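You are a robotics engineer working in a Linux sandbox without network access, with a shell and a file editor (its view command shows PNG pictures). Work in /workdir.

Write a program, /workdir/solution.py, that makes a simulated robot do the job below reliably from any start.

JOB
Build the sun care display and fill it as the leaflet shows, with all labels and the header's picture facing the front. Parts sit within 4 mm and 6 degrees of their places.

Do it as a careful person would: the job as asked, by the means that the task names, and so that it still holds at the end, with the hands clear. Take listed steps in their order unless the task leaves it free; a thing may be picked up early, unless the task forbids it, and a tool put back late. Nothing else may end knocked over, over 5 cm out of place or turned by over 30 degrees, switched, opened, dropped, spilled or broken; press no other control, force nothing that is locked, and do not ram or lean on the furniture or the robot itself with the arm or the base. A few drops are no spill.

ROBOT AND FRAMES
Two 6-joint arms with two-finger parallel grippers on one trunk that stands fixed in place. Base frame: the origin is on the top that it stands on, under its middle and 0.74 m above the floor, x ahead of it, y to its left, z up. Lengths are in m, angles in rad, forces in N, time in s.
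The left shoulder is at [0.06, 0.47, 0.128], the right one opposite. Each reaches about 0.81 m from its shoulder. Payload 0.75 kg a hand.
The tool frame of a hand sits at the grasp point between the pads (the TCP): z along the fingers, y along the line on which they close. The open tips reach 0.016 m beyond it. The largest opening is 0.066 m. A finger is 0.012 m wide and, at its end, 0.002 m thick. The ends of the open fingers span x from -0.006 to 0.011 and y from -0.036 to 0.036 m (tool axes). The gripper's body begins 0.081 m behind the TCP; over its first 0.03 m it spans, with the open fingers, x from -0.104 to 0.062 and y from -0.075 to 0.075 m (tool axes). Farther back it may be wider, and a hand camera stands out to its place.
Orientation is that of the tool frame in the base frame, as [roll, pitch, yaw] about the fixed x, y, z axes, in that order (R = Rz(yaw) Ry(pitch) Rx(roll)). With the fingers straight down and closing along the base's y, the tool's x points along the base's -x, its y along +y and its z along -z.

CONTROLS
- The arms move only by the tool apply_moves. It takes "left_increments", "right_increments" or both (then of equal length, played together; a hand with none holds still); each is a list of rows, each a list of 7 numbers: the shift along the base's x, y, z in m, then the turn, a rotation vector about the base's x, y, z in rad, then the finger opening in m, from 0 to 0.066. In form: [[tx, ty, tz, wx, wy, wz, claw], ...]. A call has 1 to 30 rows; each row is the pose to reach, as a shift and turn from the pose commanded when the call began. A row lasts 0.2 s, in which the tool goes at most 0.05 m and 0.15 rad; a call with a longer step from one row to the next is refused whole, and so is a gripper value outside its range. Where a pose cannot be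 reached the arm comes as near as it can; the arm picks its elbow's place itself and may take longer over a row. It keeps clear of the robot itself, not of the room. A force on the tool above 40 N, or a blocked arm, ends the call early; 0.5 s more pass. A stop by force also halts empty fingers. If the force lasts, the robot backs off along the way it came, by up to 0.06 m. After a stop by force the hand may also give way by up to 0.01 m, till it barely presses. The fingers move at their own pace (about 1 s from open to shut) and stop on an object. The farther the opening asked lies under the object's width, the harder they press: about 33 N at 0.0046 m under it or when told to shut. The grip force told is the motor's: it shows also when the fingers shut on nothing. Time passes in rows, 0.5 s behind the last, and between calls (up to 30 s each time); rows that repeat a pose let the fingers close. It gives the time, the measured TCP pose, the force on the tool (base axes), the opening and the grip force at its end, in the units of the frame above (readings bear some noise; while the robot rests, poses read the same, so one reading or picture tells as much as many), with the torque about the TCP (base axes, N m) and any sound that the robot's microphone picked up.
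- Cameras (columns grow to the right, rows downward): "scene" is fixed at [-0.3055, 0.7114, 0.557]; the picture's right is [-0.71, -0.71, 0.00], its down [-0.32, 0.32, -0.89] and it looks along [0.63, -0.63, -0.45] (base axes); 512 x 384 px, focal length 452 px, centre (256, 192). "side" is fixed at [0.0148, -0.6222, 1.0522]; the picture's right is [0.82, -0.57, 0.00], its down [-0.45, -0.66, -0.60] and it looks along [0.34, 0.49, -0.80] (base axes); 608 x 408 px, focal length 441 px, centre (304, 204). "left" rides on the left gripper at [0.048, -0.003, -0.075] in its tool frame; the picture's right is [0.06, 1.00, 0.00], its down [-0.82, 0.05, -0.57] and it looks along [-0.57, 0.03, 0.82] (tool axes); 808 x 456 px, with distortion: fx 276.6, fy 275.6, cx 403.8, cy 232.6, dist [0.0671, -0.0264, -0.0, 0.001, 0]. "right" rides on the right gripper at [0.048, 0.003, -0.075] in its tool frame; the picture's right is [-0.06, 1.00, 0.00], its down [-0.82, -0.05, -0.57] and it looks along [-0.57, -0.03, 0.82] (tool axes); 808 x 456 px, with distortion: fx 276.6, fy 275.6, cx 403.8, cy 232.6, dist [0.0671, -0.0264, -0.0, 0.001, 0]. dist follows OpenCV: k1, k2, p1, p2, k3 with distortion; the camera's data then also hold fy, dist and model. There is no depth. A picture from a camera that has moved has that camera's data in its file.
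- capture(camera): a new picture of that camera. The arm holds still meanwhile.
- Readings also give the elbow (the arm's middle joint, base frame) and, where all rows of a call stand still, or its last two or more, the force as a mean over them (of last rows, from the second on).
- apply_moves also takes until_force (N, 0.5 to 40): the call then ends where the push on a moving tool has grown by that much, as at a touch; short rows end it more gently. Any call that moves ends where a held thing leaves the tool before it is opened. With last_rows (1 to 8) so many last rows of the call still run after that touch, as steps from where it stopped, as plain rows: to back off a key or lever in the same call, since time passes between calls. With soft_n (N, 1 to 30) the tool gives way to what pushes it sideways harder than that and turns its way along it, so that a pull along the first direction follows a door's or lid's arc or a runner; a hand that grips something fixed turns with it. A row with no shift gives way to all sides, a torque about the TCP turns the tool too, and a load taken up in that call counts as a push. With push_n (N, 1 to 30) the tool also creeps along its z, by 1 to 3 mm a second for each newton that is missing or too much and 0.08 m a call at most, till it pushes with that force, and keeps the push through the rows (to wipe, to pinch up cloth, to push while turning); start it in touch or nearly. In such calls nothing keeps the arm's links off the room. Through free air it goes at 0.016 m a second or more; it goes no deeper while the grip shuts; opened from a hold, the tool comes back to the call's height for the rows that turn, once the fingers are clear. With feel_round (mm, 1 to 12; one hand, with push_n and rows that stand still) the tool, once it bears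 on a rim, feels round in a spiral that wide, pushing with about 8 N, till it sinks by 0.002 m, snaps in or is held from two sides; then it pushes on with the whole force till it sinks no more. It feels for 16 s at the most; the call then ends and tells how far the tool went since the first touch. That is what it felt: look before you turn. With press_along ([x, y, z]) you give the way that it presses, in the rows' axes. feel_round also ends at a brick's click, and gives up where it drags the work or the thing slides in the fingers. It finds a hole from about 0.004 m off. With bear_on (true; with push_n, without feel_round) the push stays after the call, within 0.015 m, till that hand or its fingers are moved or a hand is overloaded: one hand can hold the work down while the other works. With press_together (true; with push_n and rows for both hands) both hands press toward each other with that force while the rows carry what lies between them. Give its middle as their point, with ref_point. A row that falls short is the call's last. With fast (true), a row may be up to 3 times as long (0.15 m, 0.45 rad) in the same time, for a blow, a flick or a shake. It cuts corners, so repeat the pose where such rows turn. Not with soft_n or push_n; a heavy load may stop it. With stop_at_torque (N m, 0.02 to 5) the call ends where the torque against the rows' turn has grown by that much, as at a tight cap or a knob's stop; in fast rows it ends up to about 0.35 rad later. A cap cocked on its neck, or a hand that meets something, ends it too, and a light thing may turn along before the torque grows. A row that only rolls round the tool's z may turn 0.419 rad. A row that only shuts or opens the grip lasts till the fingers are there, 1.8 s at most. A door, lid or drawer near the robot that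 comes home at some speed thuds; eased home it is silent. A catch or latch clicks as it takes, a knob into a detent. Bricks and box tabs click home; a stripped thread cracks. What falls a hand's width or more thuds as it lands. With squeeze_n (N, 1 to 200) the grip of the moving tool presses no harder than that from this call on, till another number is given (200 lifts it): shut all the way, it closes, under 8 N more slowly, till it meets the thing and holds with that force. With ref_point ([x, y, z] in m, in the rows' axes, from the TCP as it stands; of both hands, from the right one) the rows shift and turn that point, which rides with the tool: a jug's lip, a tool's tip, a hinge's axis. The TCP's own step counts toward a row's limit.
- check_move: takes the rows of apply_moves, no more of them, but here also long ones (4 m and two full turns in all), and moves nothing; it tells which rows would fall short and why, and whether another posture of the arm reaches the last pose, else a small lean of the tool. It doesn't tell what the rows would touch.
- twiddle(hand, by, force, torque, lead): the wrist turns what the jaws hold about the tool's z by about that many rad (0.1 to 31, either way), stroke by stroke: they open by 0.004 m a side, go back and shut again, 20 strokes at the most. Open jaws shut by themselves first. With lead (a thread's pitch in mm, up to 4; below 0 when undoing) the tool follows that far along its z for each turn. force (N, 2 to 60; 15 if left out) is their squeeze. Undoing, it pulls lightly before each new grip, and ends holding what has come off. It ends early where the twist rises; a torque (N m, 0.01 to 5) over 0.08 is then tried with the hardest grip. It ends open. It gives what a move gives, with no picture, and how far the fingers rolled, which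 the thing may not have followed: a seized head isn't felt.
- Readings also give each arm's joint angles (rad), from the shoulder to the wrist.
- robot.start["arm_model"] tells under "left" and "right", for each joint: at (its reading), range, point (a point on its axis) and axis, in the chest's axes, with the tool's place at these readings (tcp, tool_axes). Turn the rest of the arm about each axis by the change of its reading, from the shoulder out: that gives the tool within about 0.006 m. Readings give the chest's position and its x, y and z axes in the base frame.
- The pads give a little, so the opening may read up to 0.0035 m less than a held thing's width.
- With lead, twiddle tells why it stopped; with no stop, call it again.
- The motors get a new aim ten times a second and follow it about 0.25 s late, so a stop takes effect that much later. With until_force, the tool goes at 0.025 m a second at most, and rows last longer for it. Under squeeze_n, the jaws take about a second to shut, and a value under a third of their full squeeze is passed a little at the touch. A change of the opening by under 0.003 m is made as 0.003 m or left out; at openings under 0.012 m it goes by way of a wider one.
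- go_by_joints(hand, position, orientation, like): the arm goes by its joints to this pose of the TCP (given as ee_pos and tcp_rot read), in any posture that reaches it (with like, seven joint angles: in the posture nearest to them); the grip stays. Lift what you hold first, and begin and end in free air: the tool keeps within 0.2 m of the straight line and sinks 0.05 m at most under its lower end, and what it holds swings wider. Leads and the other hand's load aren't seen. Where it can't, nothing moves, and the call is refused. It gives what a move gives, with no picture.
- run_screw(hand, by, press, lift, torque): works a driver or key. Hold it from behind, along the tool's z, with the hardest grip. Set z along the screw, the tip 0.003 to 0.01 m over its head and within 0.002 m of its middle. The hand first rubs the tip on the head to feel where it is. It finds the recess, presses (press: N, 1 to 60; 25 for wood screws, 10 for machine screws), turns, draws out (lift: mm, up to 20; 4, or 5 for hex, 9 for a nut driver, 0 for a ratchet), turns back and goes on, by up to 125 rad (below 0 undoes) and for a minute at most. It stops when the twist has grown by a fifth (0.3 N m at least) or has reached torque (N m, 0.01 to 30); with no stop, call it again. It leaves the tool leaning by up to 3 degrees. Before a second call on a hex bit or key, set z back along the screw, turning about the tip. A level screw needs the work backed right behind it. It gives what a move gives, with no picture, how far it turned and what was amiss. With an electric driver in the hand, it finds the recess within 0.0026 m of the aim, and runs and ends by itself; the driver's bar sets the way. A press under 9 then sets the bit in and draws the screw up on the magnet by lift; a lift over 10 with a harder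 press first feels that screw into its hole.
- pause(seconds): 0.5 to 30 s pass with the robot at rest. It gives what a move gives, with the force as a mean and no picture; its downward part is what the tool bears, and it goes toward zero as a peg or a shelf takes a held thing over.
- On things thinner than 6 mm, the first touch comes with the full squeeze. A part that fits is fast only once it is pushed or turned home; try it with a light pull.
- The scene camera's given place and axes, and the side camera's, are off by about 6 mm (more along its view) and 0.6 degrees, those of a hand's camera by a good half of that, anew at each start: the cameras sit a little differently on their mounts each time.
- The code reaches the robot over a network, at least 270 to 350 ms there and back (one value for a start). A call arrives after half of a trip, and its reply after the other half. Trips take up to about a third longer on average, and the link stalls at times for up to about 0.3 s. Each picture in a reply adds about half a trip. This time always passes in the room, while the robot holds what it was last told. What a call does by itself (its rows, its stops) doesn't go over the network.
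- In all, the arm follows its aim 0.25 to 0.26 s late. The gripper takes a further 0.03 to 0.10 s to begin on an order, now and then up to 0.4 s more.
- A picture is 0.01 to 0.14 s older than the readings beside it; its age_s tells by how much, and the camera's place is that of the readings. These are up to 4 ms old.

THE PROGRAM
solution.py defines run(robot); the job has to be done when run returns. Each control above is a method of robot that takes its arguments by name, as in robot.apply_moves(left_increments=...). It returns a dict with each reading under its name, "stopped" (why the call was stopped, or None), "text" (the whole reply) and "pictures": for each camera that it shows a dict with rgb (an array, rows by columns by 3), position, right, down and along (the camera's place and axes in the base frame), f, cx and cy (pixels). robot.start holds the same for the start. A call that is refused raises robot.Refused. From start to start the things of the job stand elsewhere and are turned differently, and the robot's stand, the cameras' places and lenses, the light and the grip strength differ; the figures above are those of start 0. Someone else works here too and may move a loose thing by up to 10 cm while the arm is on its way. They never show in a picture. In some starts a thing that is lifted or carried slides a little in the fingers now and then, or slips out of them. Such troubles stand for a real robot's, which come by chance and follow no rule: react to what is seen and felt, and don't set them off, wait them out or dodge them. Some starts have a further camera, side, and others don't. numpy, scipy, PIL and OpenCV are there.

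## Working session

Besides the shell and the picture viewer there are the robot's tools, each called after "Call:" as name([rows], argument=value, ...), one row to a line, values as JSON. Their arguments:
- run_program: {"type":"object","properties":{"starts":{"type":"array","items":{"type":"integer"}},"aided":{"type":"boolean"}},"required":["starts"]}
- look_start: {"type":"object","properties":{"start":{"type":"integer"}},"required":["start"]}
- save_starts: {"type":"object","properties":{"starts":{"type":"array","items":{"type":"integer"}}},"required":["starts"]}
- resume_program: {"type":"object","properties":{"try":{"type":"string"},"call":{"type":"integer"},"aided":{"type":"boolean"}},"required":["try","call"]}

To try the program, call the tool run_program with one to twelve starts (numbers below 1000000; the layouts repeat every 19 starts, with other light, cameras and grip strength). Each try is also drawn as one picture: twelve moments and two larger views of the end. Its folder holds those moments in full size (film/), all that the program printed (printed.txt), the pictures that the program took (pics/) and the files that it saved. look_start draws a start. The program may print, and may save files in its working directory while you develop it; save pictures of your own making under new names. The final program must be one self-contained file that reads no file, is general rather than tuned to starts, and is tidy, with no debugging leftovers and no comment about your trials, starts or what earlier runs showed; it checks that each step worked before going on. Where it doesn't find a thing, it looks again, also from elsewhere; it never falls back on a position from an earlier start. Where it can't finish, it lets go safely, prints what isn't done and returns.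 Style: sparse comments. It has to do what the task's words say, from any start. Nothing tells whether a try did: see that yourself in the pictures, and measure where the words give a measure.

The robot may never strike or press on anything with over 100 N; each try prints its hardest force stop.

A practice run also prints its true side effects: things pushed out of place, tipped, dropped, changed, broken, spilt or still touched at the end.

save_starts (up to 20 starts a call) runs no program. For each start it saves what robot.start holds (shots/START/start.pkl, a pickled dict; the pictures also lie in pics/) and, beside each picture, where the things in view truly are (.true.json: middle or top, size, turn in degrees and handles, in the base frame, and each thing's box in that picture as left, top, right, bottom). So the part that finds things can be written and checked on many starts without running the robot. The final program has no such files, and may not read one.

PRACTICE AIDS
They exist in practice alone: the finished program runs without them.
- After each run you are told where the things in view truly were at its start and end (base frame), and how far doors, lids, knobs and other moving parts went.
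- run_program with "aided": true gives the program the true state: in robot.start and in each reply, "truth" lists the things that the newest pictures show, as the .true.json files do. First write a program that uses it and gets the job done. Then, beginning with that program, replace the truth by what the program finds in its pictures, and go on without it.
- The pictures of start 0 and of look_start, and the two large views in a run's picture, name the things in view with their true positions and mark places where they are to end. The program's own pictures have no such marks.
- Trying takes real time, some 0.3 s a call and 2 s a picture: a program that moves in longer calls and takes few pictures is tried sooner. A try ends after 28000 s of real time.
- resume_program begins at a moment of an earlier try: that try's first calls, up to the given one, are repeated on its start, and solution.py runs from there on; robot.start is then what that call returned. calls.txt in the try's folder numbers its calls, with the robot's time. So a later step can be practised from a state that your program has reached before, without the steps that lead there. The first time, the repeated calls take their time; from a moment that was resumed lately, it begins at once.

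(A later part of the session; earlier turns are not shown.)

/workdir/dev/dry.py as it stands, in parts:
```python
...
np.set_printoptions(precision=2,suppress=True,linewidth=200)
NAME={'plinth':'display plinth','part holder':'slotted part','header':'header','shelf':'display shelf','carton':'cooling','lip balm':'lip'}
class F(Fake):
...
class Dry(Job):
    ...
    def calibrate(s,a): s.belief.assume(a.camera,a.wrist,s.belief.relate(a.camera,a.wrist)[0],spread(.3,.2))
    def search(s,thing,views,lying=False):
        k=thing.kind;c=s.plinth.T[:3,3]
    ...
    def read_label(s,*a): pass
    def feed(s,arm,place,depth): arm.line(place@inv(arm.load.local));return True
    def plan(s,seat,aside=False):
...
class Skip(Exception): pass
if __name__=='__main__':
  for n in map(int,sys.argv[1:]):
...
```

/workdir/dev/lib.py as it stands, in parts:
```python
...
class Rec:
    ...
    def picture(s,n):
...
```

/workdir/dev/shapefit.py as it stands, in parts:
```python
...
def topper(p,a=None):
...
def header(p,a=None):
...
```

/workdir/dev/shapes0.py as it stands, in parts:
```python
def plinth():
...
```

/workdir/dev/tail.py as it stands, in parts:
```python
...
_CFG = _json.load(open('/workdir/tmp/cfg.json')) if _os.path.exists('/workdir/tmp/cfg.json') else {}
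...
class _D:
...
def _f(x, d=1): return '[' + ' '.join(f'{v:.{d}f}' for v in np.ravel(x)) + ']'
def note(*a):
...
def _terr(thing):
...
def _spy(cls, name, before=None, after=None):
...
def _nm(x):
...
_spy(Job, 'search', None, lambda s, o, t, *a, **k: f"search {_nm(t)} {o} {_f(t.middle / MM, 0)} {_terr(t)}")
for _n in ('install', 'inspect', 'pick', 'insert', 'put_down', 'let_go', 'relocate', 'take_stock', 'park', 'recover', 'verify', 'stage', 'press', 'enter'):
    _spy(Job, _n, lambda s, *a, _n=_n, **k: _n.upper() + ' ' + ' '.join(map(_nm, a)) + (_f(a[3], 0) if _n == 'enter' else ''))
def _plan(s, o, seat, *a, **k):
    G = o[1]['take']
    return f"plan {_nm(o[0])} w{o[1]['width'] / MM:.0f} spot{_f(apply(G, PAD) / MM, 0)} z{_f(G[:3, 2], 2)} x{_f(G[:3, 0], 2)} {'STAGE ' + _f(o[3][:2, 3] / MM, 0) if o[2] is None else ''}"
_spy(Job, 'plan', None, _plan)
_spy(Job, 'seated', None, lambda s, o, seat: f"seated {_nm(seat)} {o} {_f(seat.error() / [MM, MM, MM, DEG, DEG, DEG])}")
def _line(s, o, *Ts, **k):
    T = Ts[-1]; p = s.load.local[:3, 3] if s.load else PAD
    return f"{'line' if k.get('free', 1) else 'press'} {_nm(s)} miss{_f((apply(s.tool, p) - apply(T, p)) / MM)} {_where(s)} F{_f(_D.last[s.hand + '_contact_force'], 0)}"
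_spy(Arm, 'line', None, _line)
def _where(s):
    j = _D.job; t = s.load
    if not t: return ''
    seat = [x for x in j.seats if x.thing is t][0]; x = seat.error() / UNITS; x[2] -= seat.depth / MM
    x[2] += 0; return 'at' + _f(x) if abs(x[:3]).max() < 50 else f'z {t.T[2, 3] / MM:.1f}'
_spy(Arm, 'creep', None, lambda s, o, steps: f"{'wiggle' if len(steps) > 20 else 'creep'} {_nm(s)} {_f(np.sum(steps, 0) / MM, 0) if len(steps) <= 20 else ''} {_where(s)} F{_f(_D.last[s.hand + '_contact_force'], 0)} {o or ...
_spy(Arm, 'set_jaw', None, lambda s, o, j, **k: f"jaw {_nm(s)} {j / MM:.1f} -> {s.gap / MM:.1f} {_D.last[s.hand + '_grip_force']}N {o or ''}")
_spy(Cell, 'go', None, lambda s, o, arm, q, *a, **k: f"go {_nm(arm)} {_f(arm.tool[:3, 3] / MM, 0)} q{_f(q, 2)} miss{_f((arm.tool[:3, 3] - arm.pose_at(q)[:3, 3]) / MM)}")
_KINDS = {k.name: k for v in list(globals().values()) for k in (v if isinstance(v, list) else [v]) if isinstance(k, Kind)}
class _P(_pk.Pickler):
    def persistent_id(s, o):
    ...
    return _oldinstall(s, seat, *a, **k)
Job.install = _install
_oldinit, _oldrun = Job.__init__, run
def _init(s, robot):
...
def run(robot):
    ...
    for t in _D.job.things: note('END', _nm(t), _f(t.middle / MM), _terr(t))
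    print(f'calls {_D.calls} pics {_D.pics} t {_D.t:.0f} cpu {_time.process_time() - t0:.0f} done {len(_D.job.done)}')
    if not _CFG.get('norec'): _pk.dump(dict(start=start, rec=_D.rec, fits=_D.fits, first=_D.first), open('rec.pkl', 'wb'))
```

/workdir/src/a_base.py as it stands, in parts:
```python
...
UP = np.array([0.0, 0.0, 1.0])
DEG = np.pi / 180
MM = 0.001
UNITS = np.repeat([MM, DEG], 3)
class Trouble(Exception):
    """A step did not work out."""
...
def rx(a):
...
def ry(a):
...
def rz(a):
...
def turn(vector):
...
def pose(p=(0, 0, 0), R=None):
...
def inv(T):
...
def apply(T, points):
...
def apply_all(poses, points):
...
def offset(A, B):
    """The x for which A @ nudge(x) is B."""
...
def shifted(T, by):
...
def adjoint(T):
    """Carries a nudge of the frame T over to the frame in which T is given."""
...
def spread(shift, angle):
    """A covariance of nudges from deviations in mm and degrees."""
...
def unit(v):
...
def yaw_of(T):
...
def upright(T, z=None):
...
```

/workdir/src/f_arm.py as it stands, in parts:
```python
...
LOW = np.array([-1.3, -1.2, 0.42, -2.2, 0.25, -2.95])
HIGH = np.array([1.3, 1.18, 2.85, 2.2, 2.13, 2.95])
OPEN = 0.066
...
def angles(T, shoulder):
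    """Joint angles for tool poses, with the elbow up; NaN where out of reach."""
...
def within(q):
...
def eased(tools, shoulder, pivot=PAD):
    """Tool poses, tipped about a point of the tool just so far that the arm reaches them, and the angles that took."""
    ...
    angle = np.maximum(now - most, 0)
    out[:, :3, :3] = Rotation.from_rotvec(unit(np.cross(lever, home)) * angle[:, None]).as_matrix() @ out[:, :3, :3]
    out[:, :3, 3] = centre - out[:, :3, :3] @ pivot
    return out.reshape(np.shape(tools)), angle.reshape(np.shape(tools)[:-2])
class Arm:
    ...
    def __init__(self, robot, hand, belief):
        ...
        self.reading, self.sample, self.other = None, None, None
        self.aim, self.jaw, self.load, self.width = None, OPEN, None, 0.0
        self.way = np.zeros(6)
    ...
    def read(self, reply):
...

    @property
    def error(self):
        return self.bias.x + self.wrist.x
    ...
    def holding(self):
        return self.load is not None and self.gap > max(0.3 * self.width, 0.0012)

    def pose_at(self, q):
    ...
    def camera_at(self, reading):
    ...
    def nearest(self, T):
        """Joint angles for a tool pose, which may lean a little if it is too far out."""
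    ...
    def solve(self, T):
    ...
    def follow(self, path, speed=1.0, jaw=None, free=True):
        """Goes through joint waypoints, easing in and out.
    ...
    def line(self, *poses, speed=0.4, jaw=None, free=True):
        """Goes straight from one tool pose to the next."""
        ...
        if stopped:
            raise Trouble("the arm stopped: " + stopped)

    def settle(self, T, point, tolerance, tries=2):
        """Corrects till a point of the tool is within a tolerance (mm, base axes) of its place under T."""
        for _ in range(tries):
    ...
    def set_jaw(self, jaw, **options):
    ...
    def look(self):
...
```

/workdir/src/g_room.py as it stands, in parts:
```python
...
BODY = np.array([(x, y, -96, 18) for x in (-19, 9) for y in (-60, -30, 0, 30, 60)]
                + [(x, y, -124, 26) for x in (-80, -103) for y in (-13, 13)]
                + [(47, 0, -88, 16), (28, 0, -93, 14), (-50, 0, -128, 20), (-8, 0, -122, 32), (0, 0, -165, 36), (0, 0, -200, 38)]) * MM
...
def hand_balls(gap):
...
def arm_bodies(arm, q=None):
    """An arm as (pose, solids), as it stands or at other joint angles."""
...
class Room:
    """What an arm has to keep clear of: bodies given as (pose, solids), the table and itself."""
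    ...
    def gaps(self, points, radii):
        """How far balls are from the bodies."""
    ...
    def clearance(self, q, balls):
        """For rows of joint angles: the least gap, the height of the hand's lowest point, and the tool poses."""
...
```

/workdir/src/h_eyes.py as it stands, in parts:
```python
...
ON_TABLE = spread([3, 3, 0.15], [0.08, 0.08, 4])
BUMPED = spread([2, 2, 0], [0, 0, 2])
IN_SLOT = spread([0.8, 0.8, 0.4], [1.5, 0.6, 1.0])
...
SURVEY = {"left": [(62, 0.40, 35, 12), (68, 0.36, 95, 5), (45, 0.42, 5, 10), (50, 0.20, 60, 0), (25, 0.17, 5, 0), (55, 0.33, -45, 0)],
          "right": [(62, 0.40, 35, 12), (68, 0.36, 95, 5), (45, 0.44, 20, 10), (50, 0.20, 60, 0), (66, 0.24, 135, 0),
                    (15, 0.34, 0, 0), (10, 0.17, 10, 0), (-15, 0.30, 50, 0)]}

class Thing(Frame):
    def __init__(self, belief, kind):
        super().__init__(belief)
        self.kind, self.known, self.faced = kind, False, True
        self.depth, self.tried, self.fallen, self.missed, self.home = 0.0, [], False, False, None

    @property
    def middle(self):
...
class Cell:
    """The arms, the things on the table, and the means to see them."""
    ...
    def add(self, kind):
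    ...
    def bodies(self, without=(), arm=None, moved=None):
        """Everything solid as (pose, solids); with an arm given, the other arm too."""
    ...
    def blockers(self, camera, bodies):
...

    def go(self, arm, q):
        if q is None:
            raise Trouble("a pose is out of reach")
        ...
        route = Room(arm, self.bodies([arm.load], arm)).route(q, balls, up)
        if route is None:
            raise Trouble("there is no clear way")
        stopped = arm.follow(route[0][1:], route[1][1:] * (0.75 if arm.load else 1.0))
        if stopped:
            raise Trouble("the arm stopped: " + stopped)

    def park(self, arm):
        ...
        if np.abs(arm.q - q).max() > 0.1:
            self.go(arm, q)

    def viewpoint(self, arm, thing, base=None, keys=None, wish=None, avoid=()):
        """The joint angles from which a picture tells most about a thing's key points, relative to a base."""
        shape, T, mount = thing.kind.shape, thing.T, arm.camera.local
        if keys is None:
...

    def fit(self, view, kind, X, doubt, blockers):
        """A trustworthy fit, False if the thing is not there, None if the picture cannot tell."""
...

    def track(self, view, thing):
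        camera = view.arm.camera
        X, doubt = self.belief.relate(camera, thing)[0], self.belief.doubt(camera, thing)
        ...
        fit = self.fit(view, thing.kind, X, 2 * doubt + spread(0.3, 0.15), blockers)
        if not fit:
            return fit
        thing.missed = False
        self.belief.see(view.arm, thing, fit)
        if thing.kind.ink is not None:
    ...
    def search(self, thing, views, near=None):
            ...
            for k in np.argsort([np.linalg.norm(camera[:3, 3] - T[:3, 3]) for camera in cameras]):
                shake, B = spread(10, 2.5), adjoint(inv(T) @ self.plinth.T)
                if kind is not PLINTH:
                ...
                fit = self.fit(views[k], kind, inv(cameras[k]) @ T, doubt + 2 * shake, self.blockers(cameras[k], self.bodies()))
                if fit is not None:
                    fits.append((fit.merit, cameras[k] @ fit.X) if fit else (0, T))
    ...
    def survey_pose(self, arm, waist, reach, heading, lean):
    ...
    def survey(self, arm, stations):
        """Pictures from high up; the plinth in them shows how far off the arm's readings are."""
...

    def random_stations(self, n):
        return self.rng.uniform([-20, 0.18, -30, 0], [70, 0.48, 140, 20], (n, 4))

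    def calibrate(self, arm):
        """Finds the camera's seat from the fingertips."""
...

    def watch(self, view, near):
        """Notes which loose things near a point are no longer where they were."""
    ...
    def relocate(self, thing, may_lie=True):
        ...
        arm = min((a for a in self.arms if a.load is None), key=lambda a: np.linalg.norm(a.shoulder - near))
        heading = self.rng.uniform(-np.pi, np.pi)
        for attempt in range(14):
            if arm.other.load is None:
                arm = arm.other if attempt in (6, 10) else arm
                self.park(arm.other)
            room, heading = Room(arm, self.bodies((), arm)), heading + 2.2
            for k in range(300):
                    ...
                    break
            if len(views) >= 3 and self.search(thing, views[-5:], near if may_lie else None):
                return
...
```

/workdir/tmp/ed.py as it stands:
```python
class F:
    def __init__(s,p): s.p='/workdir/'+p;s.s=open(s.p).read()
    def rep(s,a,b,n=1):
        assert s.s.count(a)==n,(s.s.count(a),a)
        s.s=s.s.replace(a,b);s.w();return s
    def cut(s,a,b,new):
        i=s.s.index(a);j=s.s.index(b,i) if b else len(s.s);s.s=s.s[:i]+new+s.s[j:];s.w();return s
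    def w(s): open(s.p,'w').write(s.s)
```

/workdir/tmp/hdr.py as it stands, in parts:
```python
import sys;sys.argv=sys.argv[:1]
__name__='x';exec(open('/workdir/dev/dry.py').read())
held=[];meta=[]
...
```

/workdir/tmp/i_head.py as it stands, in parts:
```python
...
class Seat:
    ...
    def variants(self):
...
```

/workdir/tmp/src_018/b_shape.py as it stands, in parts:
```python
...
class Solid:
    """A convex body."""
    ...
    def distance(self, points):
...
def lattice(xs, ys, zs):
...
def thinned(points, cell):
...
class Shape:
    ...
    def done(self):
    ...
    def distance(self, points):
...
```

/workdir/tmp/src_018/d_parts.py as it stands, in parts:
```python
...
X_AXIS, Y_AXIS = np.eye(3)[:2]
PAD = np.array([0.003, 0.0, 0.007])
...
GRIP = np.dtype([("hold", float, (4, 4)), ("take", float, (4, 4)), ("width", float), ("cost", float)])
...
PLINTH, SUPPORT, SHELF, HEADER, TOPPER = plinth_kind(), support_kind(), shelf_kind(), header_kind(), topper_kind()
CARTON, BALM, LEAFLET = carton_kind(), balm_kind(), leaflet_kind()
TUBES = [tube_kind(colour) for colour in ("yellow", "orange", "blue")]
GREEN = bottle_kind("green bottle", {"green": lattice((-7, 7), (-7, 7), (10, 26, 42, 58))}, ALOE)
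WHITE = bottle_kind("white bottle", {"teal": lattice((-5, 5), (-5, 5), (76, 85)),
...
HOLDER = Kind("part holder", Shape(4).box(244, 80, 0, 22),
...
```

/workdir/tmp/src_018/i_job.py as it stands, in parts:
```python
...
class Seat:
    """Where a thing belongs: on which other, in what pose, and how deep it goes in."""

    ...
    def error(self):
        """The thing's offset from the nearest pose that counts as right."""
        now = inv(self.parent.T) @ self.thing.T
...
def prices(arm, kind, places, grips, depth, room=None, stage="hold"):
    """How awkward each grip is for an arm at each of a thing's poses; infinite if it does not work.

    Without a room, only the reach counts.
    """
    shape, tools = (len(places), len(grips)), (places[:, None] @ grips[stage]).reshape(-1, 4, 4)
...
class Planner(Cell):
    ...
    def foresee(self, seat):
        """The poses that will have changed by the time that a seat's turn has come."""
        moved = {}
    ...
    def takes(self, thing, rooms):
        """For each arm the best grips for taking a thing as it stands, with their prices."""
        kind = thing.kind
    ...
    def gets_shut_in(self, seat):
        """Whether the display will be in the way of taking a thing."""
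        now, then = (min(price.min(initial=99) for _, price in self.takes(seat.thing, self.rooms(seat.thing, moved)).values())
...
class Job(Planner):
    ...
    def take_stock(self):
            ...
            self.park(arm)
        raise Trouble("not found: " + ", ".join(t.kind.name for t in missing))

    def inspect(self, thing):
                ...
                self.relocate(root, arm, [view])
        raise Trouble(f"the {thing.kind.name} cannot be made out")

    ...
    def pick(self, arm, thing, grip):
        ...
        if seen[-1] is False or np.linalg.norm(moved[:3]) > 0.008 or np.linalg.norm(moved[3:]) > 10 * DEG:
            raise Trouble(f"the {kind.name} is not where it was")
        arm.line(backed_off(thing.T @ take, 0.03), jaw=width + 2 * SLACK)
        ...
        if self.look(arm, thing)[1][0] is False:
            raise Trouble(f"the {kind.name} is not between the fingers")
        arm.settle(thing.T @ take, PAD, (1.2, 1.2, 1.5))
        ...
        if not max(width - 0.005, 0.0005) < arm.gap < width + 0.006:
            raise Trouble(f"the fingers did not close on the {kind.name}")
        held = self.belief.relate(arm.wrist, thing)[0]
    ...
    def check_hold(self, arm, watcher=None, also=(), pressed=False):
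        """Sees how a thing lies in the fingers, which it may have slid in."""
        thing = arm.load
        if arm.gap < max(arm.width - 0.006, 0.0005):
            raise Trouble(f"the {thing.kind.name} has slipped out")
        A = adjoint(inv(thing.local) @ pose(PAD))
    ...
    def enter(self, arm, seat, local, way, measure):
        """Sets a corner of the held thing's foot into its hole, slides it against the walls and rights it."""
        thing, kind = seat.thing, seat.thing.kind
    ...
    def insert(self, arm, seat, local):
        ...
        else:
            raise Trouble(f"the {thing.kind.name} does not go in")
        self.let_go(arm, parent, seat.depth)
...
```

```bash
cd /workdir && cat > src/i_plan.py <<'E'


# ---------------------------------------------------------------- choosing grips

BACK = 0.06
HOVER = 0.014
SLACK = 0.007
WAYS = np.array([(1, 1), (-1, 1), (1, -1), (-1, -1)])


class Seat:
    """Where a thing belongs: on which other, in what pose, and how deep it goes in."""

    def __init__(self, thing, parent, place, depth, yaw=0.0):
        self.thing, self.parent, self.depth = thing, parent, depth * MM
        self.local = pose(np.array(place) * MM, rz(yaw * DEG))
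        n = thing.kind.turns or 24
        self.variants = np.array([self.local @ pose(R=rz(2 * np.pi * k / n)) for k in range(n)])

    def error(self):
        """The thing's offset from the nearest pose that counts as right."""
        now = inv(self.parent.T) @ self.thing.T
        if self.thing.kind.turns == 0:
            return offset(self.local @ pose(R=rz(yaw_of(now))), now)
        return min((offset(local, now) for local in self.variants), key=lambda x: abs(x[5]))

    def filled(self):
        thing, x = self.thing, self.error()
        return (thing.parent is self.parent and thing.known and thing.faced and not thing.missed
                and np.hypot(*x[:2]) < 0.003 and abs(x[2]) < 0.0025 and np.abs(x[3:]).max() < 4 * DEG)


def entry(kind, way, depth, tip=1, lead=1):
    """A thing's pose over the mouth of its hole: tipped one way, held back against it, its lowest corner at a depth."""
    pitch, roll = way * tip * kind.tilt * DEG
    R = ry(pitch) @ rx(-roll)
    return pose(np.r_[-way * lead * kind.lead * MM, -depth - (kind.sole @ R[2]).min()], R)


def backed_off(tools, distance):
    out = np.array(tools)
    out[..., :3, 3] += unit(0.5 * UP - out[..., :3, 2]) * distance
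    return out


def prices(arm, kind, places, grips, depth=0.0, room=None, entering=False):
    """How awkward each grip is for an arm at each of a thing's poses; infinite if it does not work.

    Without a room, only the reach counts.
    """
    shape, tools = (len(places), len(grips)), (places[:, None] @ grips["pose"]).reshape(-1, 4, 4)
    own = (kind.shape.distance(apply_all(grips["pose"], BODY[:, :3])) - BODY[:, 3]).min(1)
    own, widths, costs = (np.tile(v, len(places)) for v in (own, grips["width"], grips["cost"]))
    lifted = [pose(UP * h) @ tools for h in (depth / 2 + 0.007, depth + HOVER + 0.006)]
    stages, strain = eased(np.stack([tools, *lifted, *(backed_off(tools, BACK * s) for s in (0.3, 0.6, 1))], 1), arm.shoulder)
    q, strain = angles(stages, arm.shoulder), strain / np.radians([3.5, 6, 10, 9, 12, 16])
    ok = within(q).all(1) & (np.ptp(q, axis=1).max(1) < 1) & (own > 0.003) & (strain < 1).all(1)
    q = np.nan_to_num(q)
    tight = np.maximum(1 - np.minimum(q - LOW, HIGH - q).min(1) / [0.05, 0.15, 0.35, 0.2, 0.15, 0.1], 0)
    price = np.where(ok, costs / 2 + (tight ** 2).sum(1) + 3 * (strain ** 2).sum(1) + 0.2 * q[:, 0, 3] ** 2, np.inf)
    if entering:
        tipped = [places[:, None] @ pose(UP * depth) @ entry(kind, way, -0.006, 1.3) @ grips["pose"] for way in WAYS]
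        price += np.array([9, 4, 1.5, 0.6, 0])[within(angles(np.array(tipped), arm.shoulder)).sum(0).ravel()]
    for width in np.unique(widths[ok]) if room else ():
        rows = np.flatnonzero(ok & (widths == width))
        balls = hand_balls(min(width + 2 * SLACK, OPEN))
        for part in np.array_split(rows, 1 + len(rows) // 300):
            gap, low = (v.reshape(len(part), -1).min(1) for v in room.clearance(q[part].reshape(-1, 6), balls)[:2])
            gap = np.min([gap, own[part], room.clearance(q[part, -1], hand_balls(OPEN))[0]], axis=0)
            crowding = 4 * np.maximum(1 - gap / 0.016, 0) ** 2 + 10 * (gap < 0.003)
            price[part] += np.where((gap > 0) & (low > 0), crowding, np.inf)
    return price.reshape(shape)


def cheapest(grips, price, most):
    index = np.argsort(price)[:min(np.isfinite(price).sum(), most)]
    return grips[index], price[index]


class Planner(Cell):
    """Plans are tuples of a price, an arm, a grip, a seat (None for the table) and the pose in it."""

    def __init__(self, robot):
        super().__init__(robot)
        add, plinth, self.table = self.add, self.plinth, None
        self.holder, self.stand, self.header, self.topper, self.shelf = map(add, (HOLDER, STAND, HEADER, TOPPER, SHELF))
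        self.supports = add(SUPPORT), add(SUPPORT)
        self.scenery = add(LEAFLET), add(BALL)
        for support, x in zip(self.supports, (-90, -30)):
            support.home = Seat(support, self.holder, (x, 0, 8), 14, 90)
        self.topper.home = Seat(self.topper, self.holder, (65, 0, 14), 8)
        self.header.home = Seat(self.header, self.stand, (0, 0, 6), 16)
        # The leaflet's steps, in its order.
        self.seats = [Seat(support, plinth, (x, 28, 12), 14, 90) for support, x in zip(self.supports, (118, -118))]
        self.seats += [Seat(self.shelf, plinth, (0, 28, 66), 17), Seat(self.header, plinth, (0, 70, 6.4), 19.6),
                       Seat(self.topper, self.header, (0, 0, 178.2), 26.8)]
        self.seats += [Seat(add(kind), self.shelf, (x, 0, 4), 10) for kind, x in ((GREEN, -72), (CARTON, 0), (WHITE, 72))]
        self.seats += [Seat(add(kind), plinth, (x, -44, 14), 12) for kind, x in zip(TUBES + [BALM] * 2, (-62, 0, 62, -122, 122))]

    def rooms(self, thing, moved=None):
        return {arm: Room(arm, self.bodies([thing], moved=moved)) for arm in self.arms}

    def foresee(self, seat):
        """The poses that will have changed by the time that a seat's turn has come."""
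        moved = {}
        for s in self.seats[:self.seats.index(seat)]:
            if s.thing.parent is not s.parent:
                moved[s.thing] = moved.get(s.parent, s.parent.T) @ s.local
        return moved

    def takes(self, thing, rooms):
        """For each arm the best grips for taking a thing as it stands, with their prices."""
        kind, takes = thing.kind, {}
        for arm in self.arms:
            price = prices(arm, kind, thing.T[None], kind.grips, thing.depth, rooms[arm])[0]
            for who, grip in thing.failed:
                price[(kind.grips == grip) & (who is arm)] += 1.5
            takes[arm] = cheapest(kind.grips, price, 200 if kind.turns else 40)
        return takes

    def straight_in(self, seat, takes, rooms, extra=0.0):
        """The best plan for bringing a thing into a seat in one go."""
        best, places = (np.inf,), seat.parent.T @ seat.variants
        for arm, (grips, price) in takes.items():
            if len(grips):
                total = extra + price + prices(arm, seat.thing.kind, places, grips, seat.depth, rooms[arm], True)
                v, g = np.unravel_index(total.argmin(), total.shape)
                if total[v, g] < best[0]:
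                    best = total[v, g], arm, grips[g], seat, seat.variants[v]
        return best

    def by_way_of_table(self, seat, takes, rooms):
        """The best plan for setting a thing on a free spot, from which it can be taken anew when its turn has come."""
        kind, moved = seat.thing.kind, self.foresee(seat)
        later, goals = self.rooms(seat.thing, moved), moved.get(seat.parent, seat.parent.T) @ seat.variants[:2]
        ends = {arm: cheapest(kind.grips, prices(arm, kind, goals, kind.grips, seat.depth, later[arm], True).min(0), 16)
                for arm in self.arms}
        rests = kind.rests[1:] if seat.thing.T[2, 2] < -0.7 and len(kind.rests) > 1 else kind.rests[:1]
        rests = [pose(-UP * apply(rest, kind.hull)[:, 2].min()) @ rest for rest in rests]
        spots = lattice(np.arange(0.13, 0.56, 0.03), np.arange(-0.6, 0.5, 0.03), np.arange(12) * np.pi / 6)
        spots = spots[self.table.distance(spots * [1, 1, 0]) < -0.015]
        places = np.array([pose([x, y, 0], rz(yaw)) @ rest for x, y, yaw in spots for rest in rests])
        gap = rooms[self.right].gaps(apply_all(places, thinned(kind.hull, 0.025)), 0).min(1)
        places, crowd = places[gap > 0.02], 2 * (1 - gap[gap > 0.02] / Room.REACH) ** 2
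        for now, then in (({}, {}), (rooms, later)):
            first, second = ({arm: price[:24] + prices(arm, kind, places, grips[:24], 0.0, room.get(arm))
                              for arm, (grips, price) in leg.items() if len(grips) * len(places)}
                             for leg, room in ((takes, now), (ends, then)))
            if not first:
                return (np.inf,)
            total = crowd + np.hstack(list(first.values())).min(1)
            total += np.hstack([*second.values(), np.full((len(total), 1), 12)]).min(1)
            keep = np.argsort(total + (0 if now else self.rng.random(len(total))))[:60]
            places, crowd = places[keep], crowd[keep]
        arm = min(first, key=lambda a: first[a][keep[0]].min())
        return total[keep[0]] + 2, arm, takes[arm][0][first[arm][keep[0]].argmin()], None, places[0]

    def plan(self, seat, aside=False, takes=None):
        """What to do next for a seat; aside, only where to keep its thing for the time being."""
        thing, rooms = seat.thing, self.rooms(seat.thing)
        takes = takes or self.takes(thing, rooms)
        plans = [self.straight_in(seat, takes, rooms) if thing.faced and not aside else (np.inf,)]
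        if plans[0][0] > 6 and thing.kind in (SUPPORT, HEADER):
            stops = [thing.home] * (thing.parent is not thing.home.parent)
            stops += [self.seats[1]] * (seat is self.seats[0] and thing.parent is not self.plinth)
            plans += [self.straight_in(stop, takes, rooms, 4) for stop in stops]
        elif plans[0][0] > 6:
            plans.append(self.by_way_of_table(seat, takes, rooms))
        best = min(plans, key=lambda plan: plan[0])
        if not np.isfinite(best[0]):
            raise Trouble(f"there is no grip for the {thing.kind.name}")
        return best

    def gets_shut_in(self, seat):
        """Whether the display will be in the way of taking a thing."""
        now, then = (min(price.min(initial=99) for _, price in self.takes(seat.thing, self.rooms(seat.thing, moved)).values())
                     for moved in (None, self.foresee(seat)))
        return then > now + 2.5
E
cat > src/j_hands.py <<'E'


# ---------------------------------------------------------------- handling things

PRESS = 0.004
# How far a thing may have slid in the fingers: at rest, after a push, and at worst.
SLIDES = spread([0.3, 0.1, 0.4], [0.2, 0.5, 0.2]), spread([0.8, 0.2, 1.2], [0.6, 1.5, 0.6]), spread([4, 0.3, 7], [2, 9, 3])


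class Hands(Planner):
    def pick(self, arm, thing, grip):
        kind, width, root, planned = thing.kind, grip["width"], thing.parent or thing, thing.T

        def tool(back):
            return backed_off(thing.T @ grip["pose"], back)

        self.park(arm.other)
        self.go(arm, arm.solve(tool(BACK)))
        root.loosen(BUMPED * (root.parent is None))
        seen = self.look(arm, *dict.fromkeys((root, thing)))[1]
        moved = offset(planned, thing.T)
        if seen[-1] is False or np.linalg.norm(moved[:3]) > 0.008 or np.linalg.norm(moved[3:]) > 10 * DEG:
            raise Trouble(f"the {kind.name} is not where it was")
        arm.line(tool(0.03), jaw=width + 2 * SLACK + 0.01 * (kind is HEADER))
        arm.settle(tool(0.03), PAD, (1.8, 1.8, 3))
        arm.line(tool(0), speed=0.2)
        if self.look(arm, thing)[1][0] is False:
            raise Trouble(f"the {kind.name} is not between the fingers")
        arm.settle(tool(0), PAD, (1.2, 1.2, 1.5))
        if kind in (SUPPORT, TOPPER) and not thing.standing:
            arm.line(shifted(tool(0), -0.003 * UP), speed=0.06, free=False)
        arm.set_jaw(0, squeeze_n=kind.squeeze)
        if not max(width - 0.006, 0.001) < arm.gap < min(width + 0.006, OPEN - 0.002):
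            raise Trouble(f"the fingers did not close on the {kind.name}")
        # Closing centres the thing and squares it with the pads.
        held = self.belief.relate(arm.wrist, thing)[0]
        spot = apply(held @ grip["pose"], PAD)
        held = pose(spot * [1, 0, 1], turn(np.cross(held[:3, :3] @ grip["pose"][:3, 1], Y_AXIS))) @ pose(-spot) @ held
        A = adjoint(inv(held) @ pose(PAD))
        thing.put(arm.wrist, held, A @ spread([1, 0.5, 1], [1.5, 2.5, 2]) @ A.T)
        arm.load, arm.grip = thing, grip
        rise, thing.depth = planned[:3, 2] * (thing.depth + HOVER + 0.005) if thing.depth else UP * 0.02, 0.0
        arm.line(shifted(arm.tool, rise), speed=0.15)
        self.check_hold(arm, also=[root] * (root is not thing))

    def check_hold(self, arm, watcher=None, also=(), pressed=False):
        """Sees how a thing lies in the fingers, which it may have slid in."""
        thing = arm.load
        if not arm.holding:
            raise Trouble(f"the {thing.kind.name} has slipped out")
        A = adjoint(inv(thing.local) @ pose(PAD))
        view = self.look(watcher or arm, *also)[0]
        thing.loosen(A @ SLIDES[pressed] @ A.T)
        found = self.track(view, thing)
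        if found is False:
            thing.loosen(A @ SLIDES[2] @ A.T)
            found = self.track(view, thing, least=45)
        return found

    def withdraw(self, arm, gap):
        arm.set_jaw(gap + 0.012)
        if Room(arm, self.bodies()).clearance(arm.q, hand_balls(OPEN))[0][0] < 0.03:
            arm.line(backed_off(arm.tool, BACK), speed=0.25)
        arm.set_jaw(OPEN)

    def let_go(self, arm, parent, depth):
        thing, arm.load = arm.load, None
        thing.hang_on(parent)
        thing.depth = depth
        self.withdraw(arm, arm.gap)

    def put_down(self, arm, place):
        thing = arm.load

        def tool(height):
            return shifted(place, UP * height) @ inv(thing.local)

        def height():
            return apply(thing.T, thing.kind.shape.corners)[:, 2].min()

        self.go(arm, arm.solve(tool(HOVER + 0.006)))
        self.check_hold(arm)
        arm.line(tool(0.005), speed=0.15)
        for press in (0.001, 0.003, 0.005):
            before = height()
            arm.line(tool(-press), speed=0.06, free=False)
            if height() < 0.001 or before - 0.0005 < height() < 0.003:
                break
        self.let_go(arm, None, 0.0)
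        thing.put(None, *((upright(thing.T, 0), ON_TABLE) if thing.standing else (thing.T, spread(3, 5))))
        thing.tried = []

    def enter(self, arm, seat, local, way, measure):
        """Sets a corner of the held thing's foot into its hole, slides it against the walls and rights it."""
        thing = arm.load

        def tool(*step):
            return seat.parent.T @ local @ pose(UP * seat.depth) @ entry(thing.kind, way, *step) @ inv(thing.local)

        def depths():
            return seat.depth - apply(inv(seat.parent.T @ local) @ thing.T, thing.kind.sole)[:, 2]

        def press(*steps):
            arm.line(*(tool(*step) for step in steps), speed=0.06, free=False)
            measure(arm.other, True)

        arm.line(tool(-0.006), speed=0.15)
        measure(arm)
        measure(arm.other)
        arm.settle(tool(-0.006), thing.local[:3, 3], (1.5, 1.5, 4))
        press((PRESS - 0.001,), (PRESS + 0.001, 1, np.array([1, -1.3])))
        for k in range(4):
            if depths().min() > 0.001:
                break
            if k == 3 or depths().max() < 0.0015 and (k or not way.any()):
                return False
            press((max(depths().max(), 0) + PRESS + 0.001 * (k + 1), [1, 0.5], np.array([-1 - k / 2, -0.5])))
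        stalls = 0
        while stalls < 4 and depths().mean() < seat.depth - 0.0012 - 0.0004 * stalls:
            before = depths().mean()
            goal = min(before + 0.014, seat.depth + 0.002 + 0.0005 * stalls)
            press(*[(goal, k / 4, -k / 2) for k in (1, -1) if stalls > 1], (goal, 0, 0))
            stalls = stalls + 1 if depths().mean() < before + 0.002 else 0
        return depths().mean() > seat.depth - 0.003

    def ways(self, arm, seat, local):
        """The ways to tip the held thing into its hole that the arm has room for, the roomiest first."""
        thing, found = arm.load, []
        room, mouth = Room(arm, self.bodies([thing], arm)), seat.parent.T @ local @ pose(UP * seat.depth)
        for way in WAYS:
            tools = [mouth @ entry(thing.kind, way, depth, 1.15) @ inv(thing.local) for depth in (-0.007, 0.008)]
            q = angles(np.array(tools), arm.shoulder)
            gap = room.clearance(q, hand_balls(arm.gap))[0].min() if within(q).all() else 0
            if gap > 0.002:
                found.append((-min(gap, 0.008), len(found), way))
        return [np.zeros(2)] * (not thing.kind.snug or not found) + [way for *_, way in sorted(found)]

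    def insert(self, arm, seat, local):
        """Puts the held thing into a seat while the other hand's camera watches."""
        thing, parent, watcher = arm.load, seat.parent, arm.other
        keys = thing.kind.sole * ([0, 0, 1] if thing.kind.round else 1)
        keys = np.vstack([keys, keys + 0.03 * UP])
        around = [parent.parent, parent] if parent.parent else [parent]

        def tool(height):
            return parent.T @ local @ pose(UP * (seat.depth + height)) @ inv(thing.local)

        def measure(camera, pressed=False):
            return self.check_hold(arm, camera, around, pressed)

        def post_watcher():
            seated = tool(-seat.depth)
            avoid = [body for T in (seated, backed_off(seated, BACK)) for body in arm_bodies(arm, arm.nearest(T))]
            for attempt in range(4):
                q = self.viewpoint(watcher, thing, parent, keys, avoid=avoid)
                if q is not None and self.go(watcher, q, needed=False) and measure(watcher) and not parent.missed:
                    if attempt or np.diag(self.belief.doubt(parent, thing))[:2].max() < (0.45 * MM) ** 2:
                        return

        self.go(arm, arm.solve(tool(HOVER)))
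        around[0].loosen(BUMPED / 4)
        measure(arm)
        for attempt in range(9):
            if attempt % 3 == 0:
                post_watcher()
            if all(t.missed for t in around):
                raise Trouble(f"the {parent.kind.name} is not where it was")
            ways = self.ways(arm, seat, local)
            if self.enter(arm, seat, local, ways[attempt % len(ways)], measure):
                break
            arm.line(shifted(arm.tool, UP * max(tool(0.008)[2, 3] - arm.tool[2, 3], 0.008)), speed=0.1)
        else:
            raise Trouble(f"the {thing.kind.name} does not go in")
        self.let_go(arm, parent, seat.depth)
        thing.loosen(IN_SLOT)
        thing.missed = not any([self.look(camera, *around, thing)[1][-1] for camera in (watcher, arm)])

    def set_aside(self, arm):
        """Puts a held thing where it can be taken anew."""
        thing = arm.load
        arm.line(shifted(arm.tool, UP * 0.03), speed=0.15)
        self.check_hold(arm)
        grip = np.array([(inv(thing.local), arm.gap, 0)], GRIP)
        seat = next(seat for seat in self.seats if seat.thing is thing)
        _, _, _, goal, local = self.plan(seat, True, {arm: (grip, np.zeros(1))})
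        self.insert(arm, goal, local) if goal else self.put_down(arm, local)

    def free_hands(self):
        for arm in self.arms:
            if arm.load:
                arm.set_jaw(0)
            if arm.holding:
                self.set_aside(arm)
            elif arm.load:
                thing, arm.load = arm.load, None
                thing.hang_on(None)
                self.withdraw(arm, arm.grip["width"])
                thing.known, thing.fallen = False, True
            elif arm.jaw < OPEN:
                self.withdraw(arm, arm.gap)
E
cat > src/k_job.py <<'E'


# ---------------------------------------------------------------- the job

class Job(Hands):
    def __init__(self, robot):
        super().__init__(robot)
        self.done = []

    def search(self, thing, views, near=None):
        if near is not None and self.found_seated(thing, views):
            return True
        kept = [t for t in self.things if t.home and t.home.parent is thing and (t.parent is thing or self.table is None)]
        if thing is self.stand:
            found = kept and super().search(self.header, views)
            if found:
                thing.put(None, upright(self.header.T, 0), ON_TABLE)
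                thing.known, thing.missed = True, False
        else:
            found = super().search(thing, views, near)
        for t in kept if found else ():
            t.put(thing, t.home.local, IN_SLOT)
            t.known, t.missed, t.depth = True, False, t.home.depth
        return found

    def found_seated(self, thing, views):
        """Whether a lost thing shows in its seat, or in the slot that it came from."""
        yaw = yaw_of(thing.T)
        for seat in [s for s in (*self.seats, thing.home) if s and s.thing is thing]:
            T = pose((seat.parent.T @ seat.local)[:3, 3], rz(yaw))
            fits = [self.fit_at(view, thing.kind, T, 4 * IN_SLOT) for view in views]
            if sum(1 for fit in fits if fit and fit.share > 0.75) > max(1, fits.count(False)):
                thing.put(seat.parent, inv(seat.parent.T) @ T, 4 * IN_SLOT)
                thing.known, thing.missed, thing.fallen, thing.depth = True, False, False, seat.depth
                return True
        return False

    def take_stock(self):
        views = []
        for arm in self.arms:
            arm.follow([arm.q - [0, 0.22, 0, 0, 0, 0]], 0.6, OPEN)
        for arm in self.arms:
            self.go(arm, self.survey_pose(arm, 0, 0.3, 0, 0))
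            self.calibrate(arm)
        for arm in self.arms:
            views += self.survey(arm, SURVEY[arm.hand])
            self.park(arm)
        parts = [self.holder, self.shelf, *(seat.thing for seat in self.seats[5:])]
        for attempt in range(5):
            for thing in (self.stand, *self.scenery, *parts):
                if self.plinth.known and not thing.known:
                    self.search(thing, views)
            missing = [t for t in (self.plinth, self.stand, *parts) if not t.known]
            if not missing:
                feet = [t.middle for t in (self.stand, *parts)] + [arm.shoulder for arm in self.arms]
                self.table = Solid([[x, y, z] for x, y, _ in feet for z in (-1, 1)])
                return
            arm = self.left if (missing[0] in (self.holder, self.stand)) != (attempt == 2) else self.right
            views += self.survey(arm, self.rng.uniform([-20, 0.18, -30, 0], [70, 0.48, 140, 20], (4, 4)))
            self.park(arm)
        raise Trouble("not found: " + ", ".join(t.kind.name for t in missing))

    def inspect(self, thing):
        """Looks at a thing from near by until its place and its front are known. Returns the last picture."""
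        def wish(eyes):
            ways = unit(apply(inv(thing.T), eyes) - thing.kind.shape.middle)
            if thing.faced:
                return 0
            if thing.kind.patch and not thing.kind.round:
                return 4 * np.minimum(-ways[:, 1] if thing.fallen else np.abs(ways[:, 1]), 0.75)
            fresh = np.ones(len(eyes))
            for eye in thing.tried:
                fresh = np.minimum(fresh, (1 - unit(ways[:, :2]) @ unit(apply(inv(thing.T), eye)[:2])) / 1.3)
            return 5 * fresh + 3 * np.minimum(np.hypot(*ways[:, :2].T), 0.8)

        misses = 0
        for attempt in range(10):
            if not thing.known:
                self.relocate(thing)
            root, arm = thing.parent or thing, self.left if thing.middle[1] > 0.03 else self.right
            arm = arm.other if attempt % 4 == 3 else arm
            self.park(arm.other)
            root.loosen(BUMPED * (root.parent is None))
            q = self.viewpoint(arm, thing, wish=wish)
            if q is None or not self.go(arm, q, needed=False):
                continue
            view, seen = self.look(arm, *dict.fromkeys((root, thing)))
            if seen[-1] and (thing.faced or not thing.standing and attempt > 1):
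                self.watch(view, thing)
                return view
            misses = misses + 1 if seen[-1] is False or seen[-1] is None and seen[0] is False else 0
            if misses > (thing.parent is not None and seen[0] is not False):
                self.relocate(root if seen[0] is False and root.parent is None else thing)
                misses = 0
        raise Trouble(f"the {thing.kind.name} cannot be made out")

    def find_strays(self):
        """Finds the things again that were dropped, or that were not seen where they had been."""
        for thing in sorted(self.things, key=lambda t: t.known):
            if thing not in self.scenery and (thing.missed or not thing.known):
                thing.missed = False
                self.inspect(thing)

    def install(self, seat, aside=False):
        thing, trouble = seat.thing, "it does not sit right"
        for _ in range(12):
            try:
                self.free_hands()
                self.find_strays()
                self.inspect(thing)
                if seat.filled():
                    return
                self.find_strays()
                _, arm, grip, goal, local = self.plan(seat, aside)
                thing.failed.append((arm, grip))
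                self.pick(arm, thing, grip)
                self.insert(arm, goal, local) if goal else self.put_down(arm, local)
                thing.failed.clear()
                if aside or seat.filled():
                    return
            except Trouble as error:
                trouble = error
        raise Trouble(f"the {thing.kind.name} is not in its place: {trouble}")

    def review(self):
        """Looks the display over once more. Returns the seats that are not filled as they should be."""
        seats = self.seats[2:]
        unseen = [seat.thing for seat in seats]
        for thing in unseen:
            thing.loosen(IN_SLOT)
        while unseen:
            view = self.inspect(unseen.pop())
            unseen = [thing for thing in unseen if not self.track(view, thing)]
        return [seat for seat in seats if not seat.filled()]

    def work(self):
        self.take_stock()
        for seat in self.seats[len(self.done):]:
            if seat.thing is self.header:
                for later in self.seats[5:]:
                    if self.gets_shut_in(later):
                        self.install(later, aside=True)
            self.install(seat)
            self.done.append(seat)
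        for seat in self.review():
            self.done.remove(seat)
            self.install(seat)
            self.done.append(seat)

    def leave(self):
        for _ in range(3):
            try:
                self.free_hands()
                for arm in self.arms:
                    self.park(arm)
                return
            except Trouble as trouble:
                print("While clearing the hands:", trouble)


def run(robot):
    job = Job(robot)
    try:
        job.work()
    except Trouble as trouble:
        left = [seat.thing.kind.name for seat in job.seats if seat not in job.done]
        print(f"Stopped because {trouble}. Not done:", ", ".join(left) or "the last check")
    job.leave()
E
rm src/i_job.py; python3 - <<'E'
import sys;sys.path.insert(0,'tmp')
from ed import F
f=F('src/f_arm.py')
f.rep("self.aim, self.jaw, self.load, self.width = None, OPEN, None, 0.0","self.aim, self.jaw, self.load, self.grip = None, OPEN, None, None")
f.rep("self.gap > max(0.3 * self.width, 0.0012)","self.gap > 0.0007")
f.rep('''    out[:, :3, :3] = Rotation.from_rotvec(unit(np.cross(lever, home)) * angle[:, None]).as_matrix() @ out[:, :3, :3]
''','''    far = np.flatnonzero(angle)
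    if len(far):
        turns = Rotation.from_rotvec(unit(np.cross(lever[far], home[far])) * angle[far, None])
        out[far, :3, :3] = turns.as_matrix() @ out[far, :3, :3]
''')
f=F('src/h_eyes.py')
f.cut("        self.kind, self.known, self.faced = kind","\n    @property",'''        self.kind, self.home, self.depth = kind, None, 0.0
        self.known, self.faced, self.fallen, self.missed = False, True, False, False
        self.tried, self.failed = [], []
''')
f.rep('''class Thing(Frame):
''','''class Thing(Frame):
    """faced: its front is known. fallen: its ends may be swapped. missed: it did not show where it should.

    tried: from where its label was looked for. failed: the arms and grips that did not work on it.
    """

''')
f.rep('''    def go(self, arm, q):
''','''    def go(self, arm, q, needed=True):
''')
f.rep('''        if route is None:
            raise Trouble("there is no clear way")
''','''        if route is None:
            if needed:
                raise Trouble("there is no clear way")
            return False
''')
f.rep('''            raise Trouble("the arm stopped: " + stopped)

    def park''','''            raise Trouble("the arm stopped: " + stopped)
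        return True

    def park''')
f.rep('''    def track(self, view, thing):
        camera''','''    def fit_at(self, view, kind, T, doubt):
        """The same for a pose on the table, in a picture that may be older."""
        camera, shake, A = view.arm.camera_at(view.reading), spread(10, 2.5), adjoint(inv(T) @ self.plinth.T)
        if self.plinth.known:
            shake = A @ self.belief.doubt(view.arm.camera, self.plinth) @ A.T
        return self.fit(view, kind, inv(camera) @ T, doubt + 2 * shake, self.blockers(camera, self.bodies()))

    def track(self, view, thing, least=0):
        """Takes in what the newest picture tells of a thing. Returns whether it shows, or None if it cannot."""
        camera''')
f.rep('''        if not fit:
            return fit
        thing.missed = False
''','''        if fit is None:
            return None
        thing.missed = not fit or fit.count < least
        if thing.missed:
            return False
''')
f.cut('''                shake, B = spread(10, 2.5)''','''                if fit is not None:''','''                fit = self.fit_at(views[k], kind, T, doubt)
''')
f.cut('''    def random_stations''','    def calibrate','')
f.cut('    def watch(','        heading = self.rng','''    def watch(self, view, thing):
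        """Follows the loose things around a thing, so that it shows if one was moved."""
        for other in self.things:
            if other.known and other.parent is None and other not in (thing, thing.parent) and other.kind not in (LEAFLET, BALL):
                if np.linalg.norm(other.middle - thing.middle) < 0.22:
                    other.loosen(BUMPED / 16)
                    self.track(view, other)

    def relocate(self, thing):
        """Finds a thing that is not where it was, from near its last place and then from farther off."""
        near, views, thing.known = thing.middle * [1, 1, 0], [], False
        arm = self.left if near[1] > 0 else self.right
''')
f.rep('''            if arm.other.load is None:
                arm = arm.other if attempt in (6, 10) else arm
                self.park(arm.other)
''','''            arm = arm.other if attempt in (6, 10) else arm
            self.park(arm.other)
''')
f.rep('''                    self.go(arm, q)
                    views.append(self.look(arm, *[self.plinth] * self.plinth.known)[0])
                    self.watch(views[-1], near)
                    break
''','''                    if self.go(arm, q, needed=False):
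                        views.append(self.look(arm)[0])
                        self.watch(views[-1], thing)
                    break
''')
f.rep("near if may_lie else None","near if len(thing.kind.grips) else None")

f=F('dev/tail.py')
f.rep("'recover', 'verify', 'stage', 'press', 'enter')","'set_aside', 'review', 'enter', 'leave')")
f.cut("def _plan(","def _line(",'''def _plan(s, o, seat, *a, **k):
    G = o[2]['pose']
    return f"plan {o[0]:.1f} {_nm(o[1])} w{o[2]['width'] / MM:.0f} spot{_f(apply(G, PAD) / MM, 0)} z{_f(G[:3, 2], 2)} {'STAGE ' + _f(o[4][:2, 3] / MM, 0) if o[3] is None else '' if o[3] is seat else 'STOPOVER'}"
_spy(Job, 'plan', None, _plan)
_spy(Job, 'install', None, lambda s, o, seat, *a, **k: f"seated {_nm(seat)} {seat.filled()} {_f(seat.error() / UNITS)} {_terr(seat.thing)}")
_START = _os.getcwd().split('start')[-1]
_DROP = list(_CFG.get('drop', {}).get(_START, []))
_oldgo = Cell.go
def _go(s, arm, q, *a, **k):
    hit = [d for d in _DROP if arm.load and s.seats[d[0]].thing is arm.load]
    if not hit: return _oldgo(s, arm, q, *a, **k)
    _DROP.remove(hit[0]); old = arm.play
    def play(aims, *a, **k):
        del arm.play; n = max(1, int(len(aims) * hit[0][1])); note('INDUCED DROP', _f(arm.pose_at(aims[n])[:3, 3] / MM, 0))
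        old(aims[:n]); old([aims[n]] * 3, min(arm.gap + 0.012, OPEN)); old([aims[n]], 0.0); return 'the held thing left the tool'
    arm.play = play
    return _oldgo(s, arm, q, *a, **k)
Cell.go = _go
''')
f.rep("Job.install = _install","Job.install = _install\n_oldpatch = Cell.read_patch")
f.rep("""    print(f'calls {_D.calls}""","""    print(_verdict(), f'calls {_D.calls}""")
f.rep("_oldinit, _oldrun =","""def _verdict():
    log = open('log.txt').read()
    return ' '.join(f'{w}:{log.count(w)}' for w in ('TROUBLE', 'ENTER', 'RELOCATE', 'left the tool;', 'INDUCED'))
_oldinit, _oldrun =""")
f=F('dev/dry.py')
f.cut("    def search(s,thing","    def fit(",'''    def search(s,thing,views,near=None):
        k=thing.kind;c=s.plinth.T[:3,3]
        if k is LEAFLET: T=pose([c[0]+.22,c[1]-.35,0],rz(-np.pi/2))
        elif k is BALL: T=pose([c[0]+.295,c[1]+.46,0],rz(-np.pi/2))
        else:
            t=[t for t in s.tr if t['name'].startswith(NAME.get(k.name,k.name.split()[0]))][0];s.tr.remove(t);T=pose([*t['centre'][:2],0],rz(t['yaw']*DEG))
        thing.put(None,T,ON_TABLE);thing.known=True
        for t in s.things:
            if t.home and t.home.parent is thing: t.put(thing,t.home.local@pose(R=rx(2.2*DEG*(k is STAND))),IN_SLOT);t.known=True;t.depth=t.home.depth
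        return True
''')
f.rep("'header':'header',","'board holder':'slotted board',")
f.cut("    def feed(","if __name__",'''    def plan(s,seat,aside=False,takes=None):
        o=super().plan(seat,aside,takes);pr,arm,g,p,l=o;k=seat.thing.kind;s.r.width=g['width'];G=g['pose'];x=apply(G,PAD)[0]*1e3
        s.log.append(f"{k.name[:3]}:{arm.hand[0].upper()}{'*' if p is not seat else ''}{'!' if aside else ''}"+(f"w{g['width']*1e3:.0f}" if k in(SUPPORT,CARTON,*TUBES) and g['width']>.03 else '')+(f"x{x:.0f}" if abs(x)>1 else '')+(f"l{np.degrees(np.arccos(-G[2,2])):.0f}({pr:.1f})" if pr>3.5+3*(p is not seat) else ''));return o
_i=Trouble.__init__
def _t(s,*a): print('  !!',*a,'/'.join(f.name for f in traceback.extract_stack()[2:-1]));_i(s,*a)
Trouble.__init__=_t
''')
E
./build.sh dev/tail.py && python3 -c "import solution" && (timeout 570 python3 dev/dry.py 0 6 8 12 4 11 > tmp/dry1.txt 2>&1 & timeout 570 python3 dev/dry.py 16 2 3 1 5 7 > tmp/dry2.txt 2>&1; wait; cat tmp/dry1.txt tmp/dry2.txt | cut -c1-260)
```

```text
0 877s p191 cpu60 sup:Lw56 sup:L she:Rx-30 hea:Ll42(7.9) top:L gre:R car:R* car:Lw60 whi:R* whi:L yel:R ora:Ll50(3.8) blu:R lip:L lip:R
6 867s p193 cpu69 sup:L* sup:R sup:L she:R hea:L top:Ll49(4.2) gre:R car:Rw60 whi:R yel:R ora:R blu:R lip:R lip:R
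8 845s p187 cpu74 sup:Lw56 sup:L she:R hea:L top:L gre:R car:Rw60 whi:R yel:R ora:R*w48 ora:R blu:R lip:Rl12(4.2) lip:R
12 794s p181 cpu76 sup:Lw56 sup:L she:Rx30 hea:Lx-28 top:R gre:R car:Rw60 whi:R yel:R ora:R blu:R lip:R lip:R
4 930s p195 cpu90 sup:Lw56 sup:L she:R hea:L top:L gre:Rl48(4.2) car:R* car:Lw60 whi:R yel:R* yel:L ora:R blu:R lip:R* lip:L lip:R
11 885s p188 cpu84 sup:Lw56 sup:L she:R hea:Rx28 top:L gre:R car:Rw60 whi:R yel:R*w48 yel:R ora:R blu:R lip:R lip:R
16 827s p180 cpu61 sup:Lw56 sup:L she:R hea:Rx28l49(3.7) top:R gre:R car:Rw60 whi:R yel:R ora:R blu:L lip:R lip:R
2 919s p195 cpu82 sup:Lw56 sup:L she:R hea:Lx-28 top:L gre:R car:R* car:Lw60 whi:R* whi:L yel:R ora:R blu:R lip:R* lip:L lip:R
3 810s p181 cpu70 sup:Lw56 sup:L she:R hea:R top:L gre:R car:Rw60 whi:R yel:R ora:R blu:R lip:L lip:R
1 866s p189 cpu84 sup:Lw56 sup:L she:R hea:L top:L gre:Ll36(4.7) car:R* car:Lw60 whi:R yel:R ora:Rl10(4.0) blu:R lip:R* lip:L lip:R
5 851s p183 cpu80 sup:Lw56 sup:L she:Rx-42 hea:L top:L gre:R car:Rw60 whi:R yel:R ora:R blu:R lip:R lip:R
7 826s p186 cpu75 sup:Lw56 sup:L she:R hea:L top:L gre:R car:Rw60 whi:R yel:Rl0(4.1) ora:R*w48 ora:R blu:R lip:Rl12(4.3) lip:R
```

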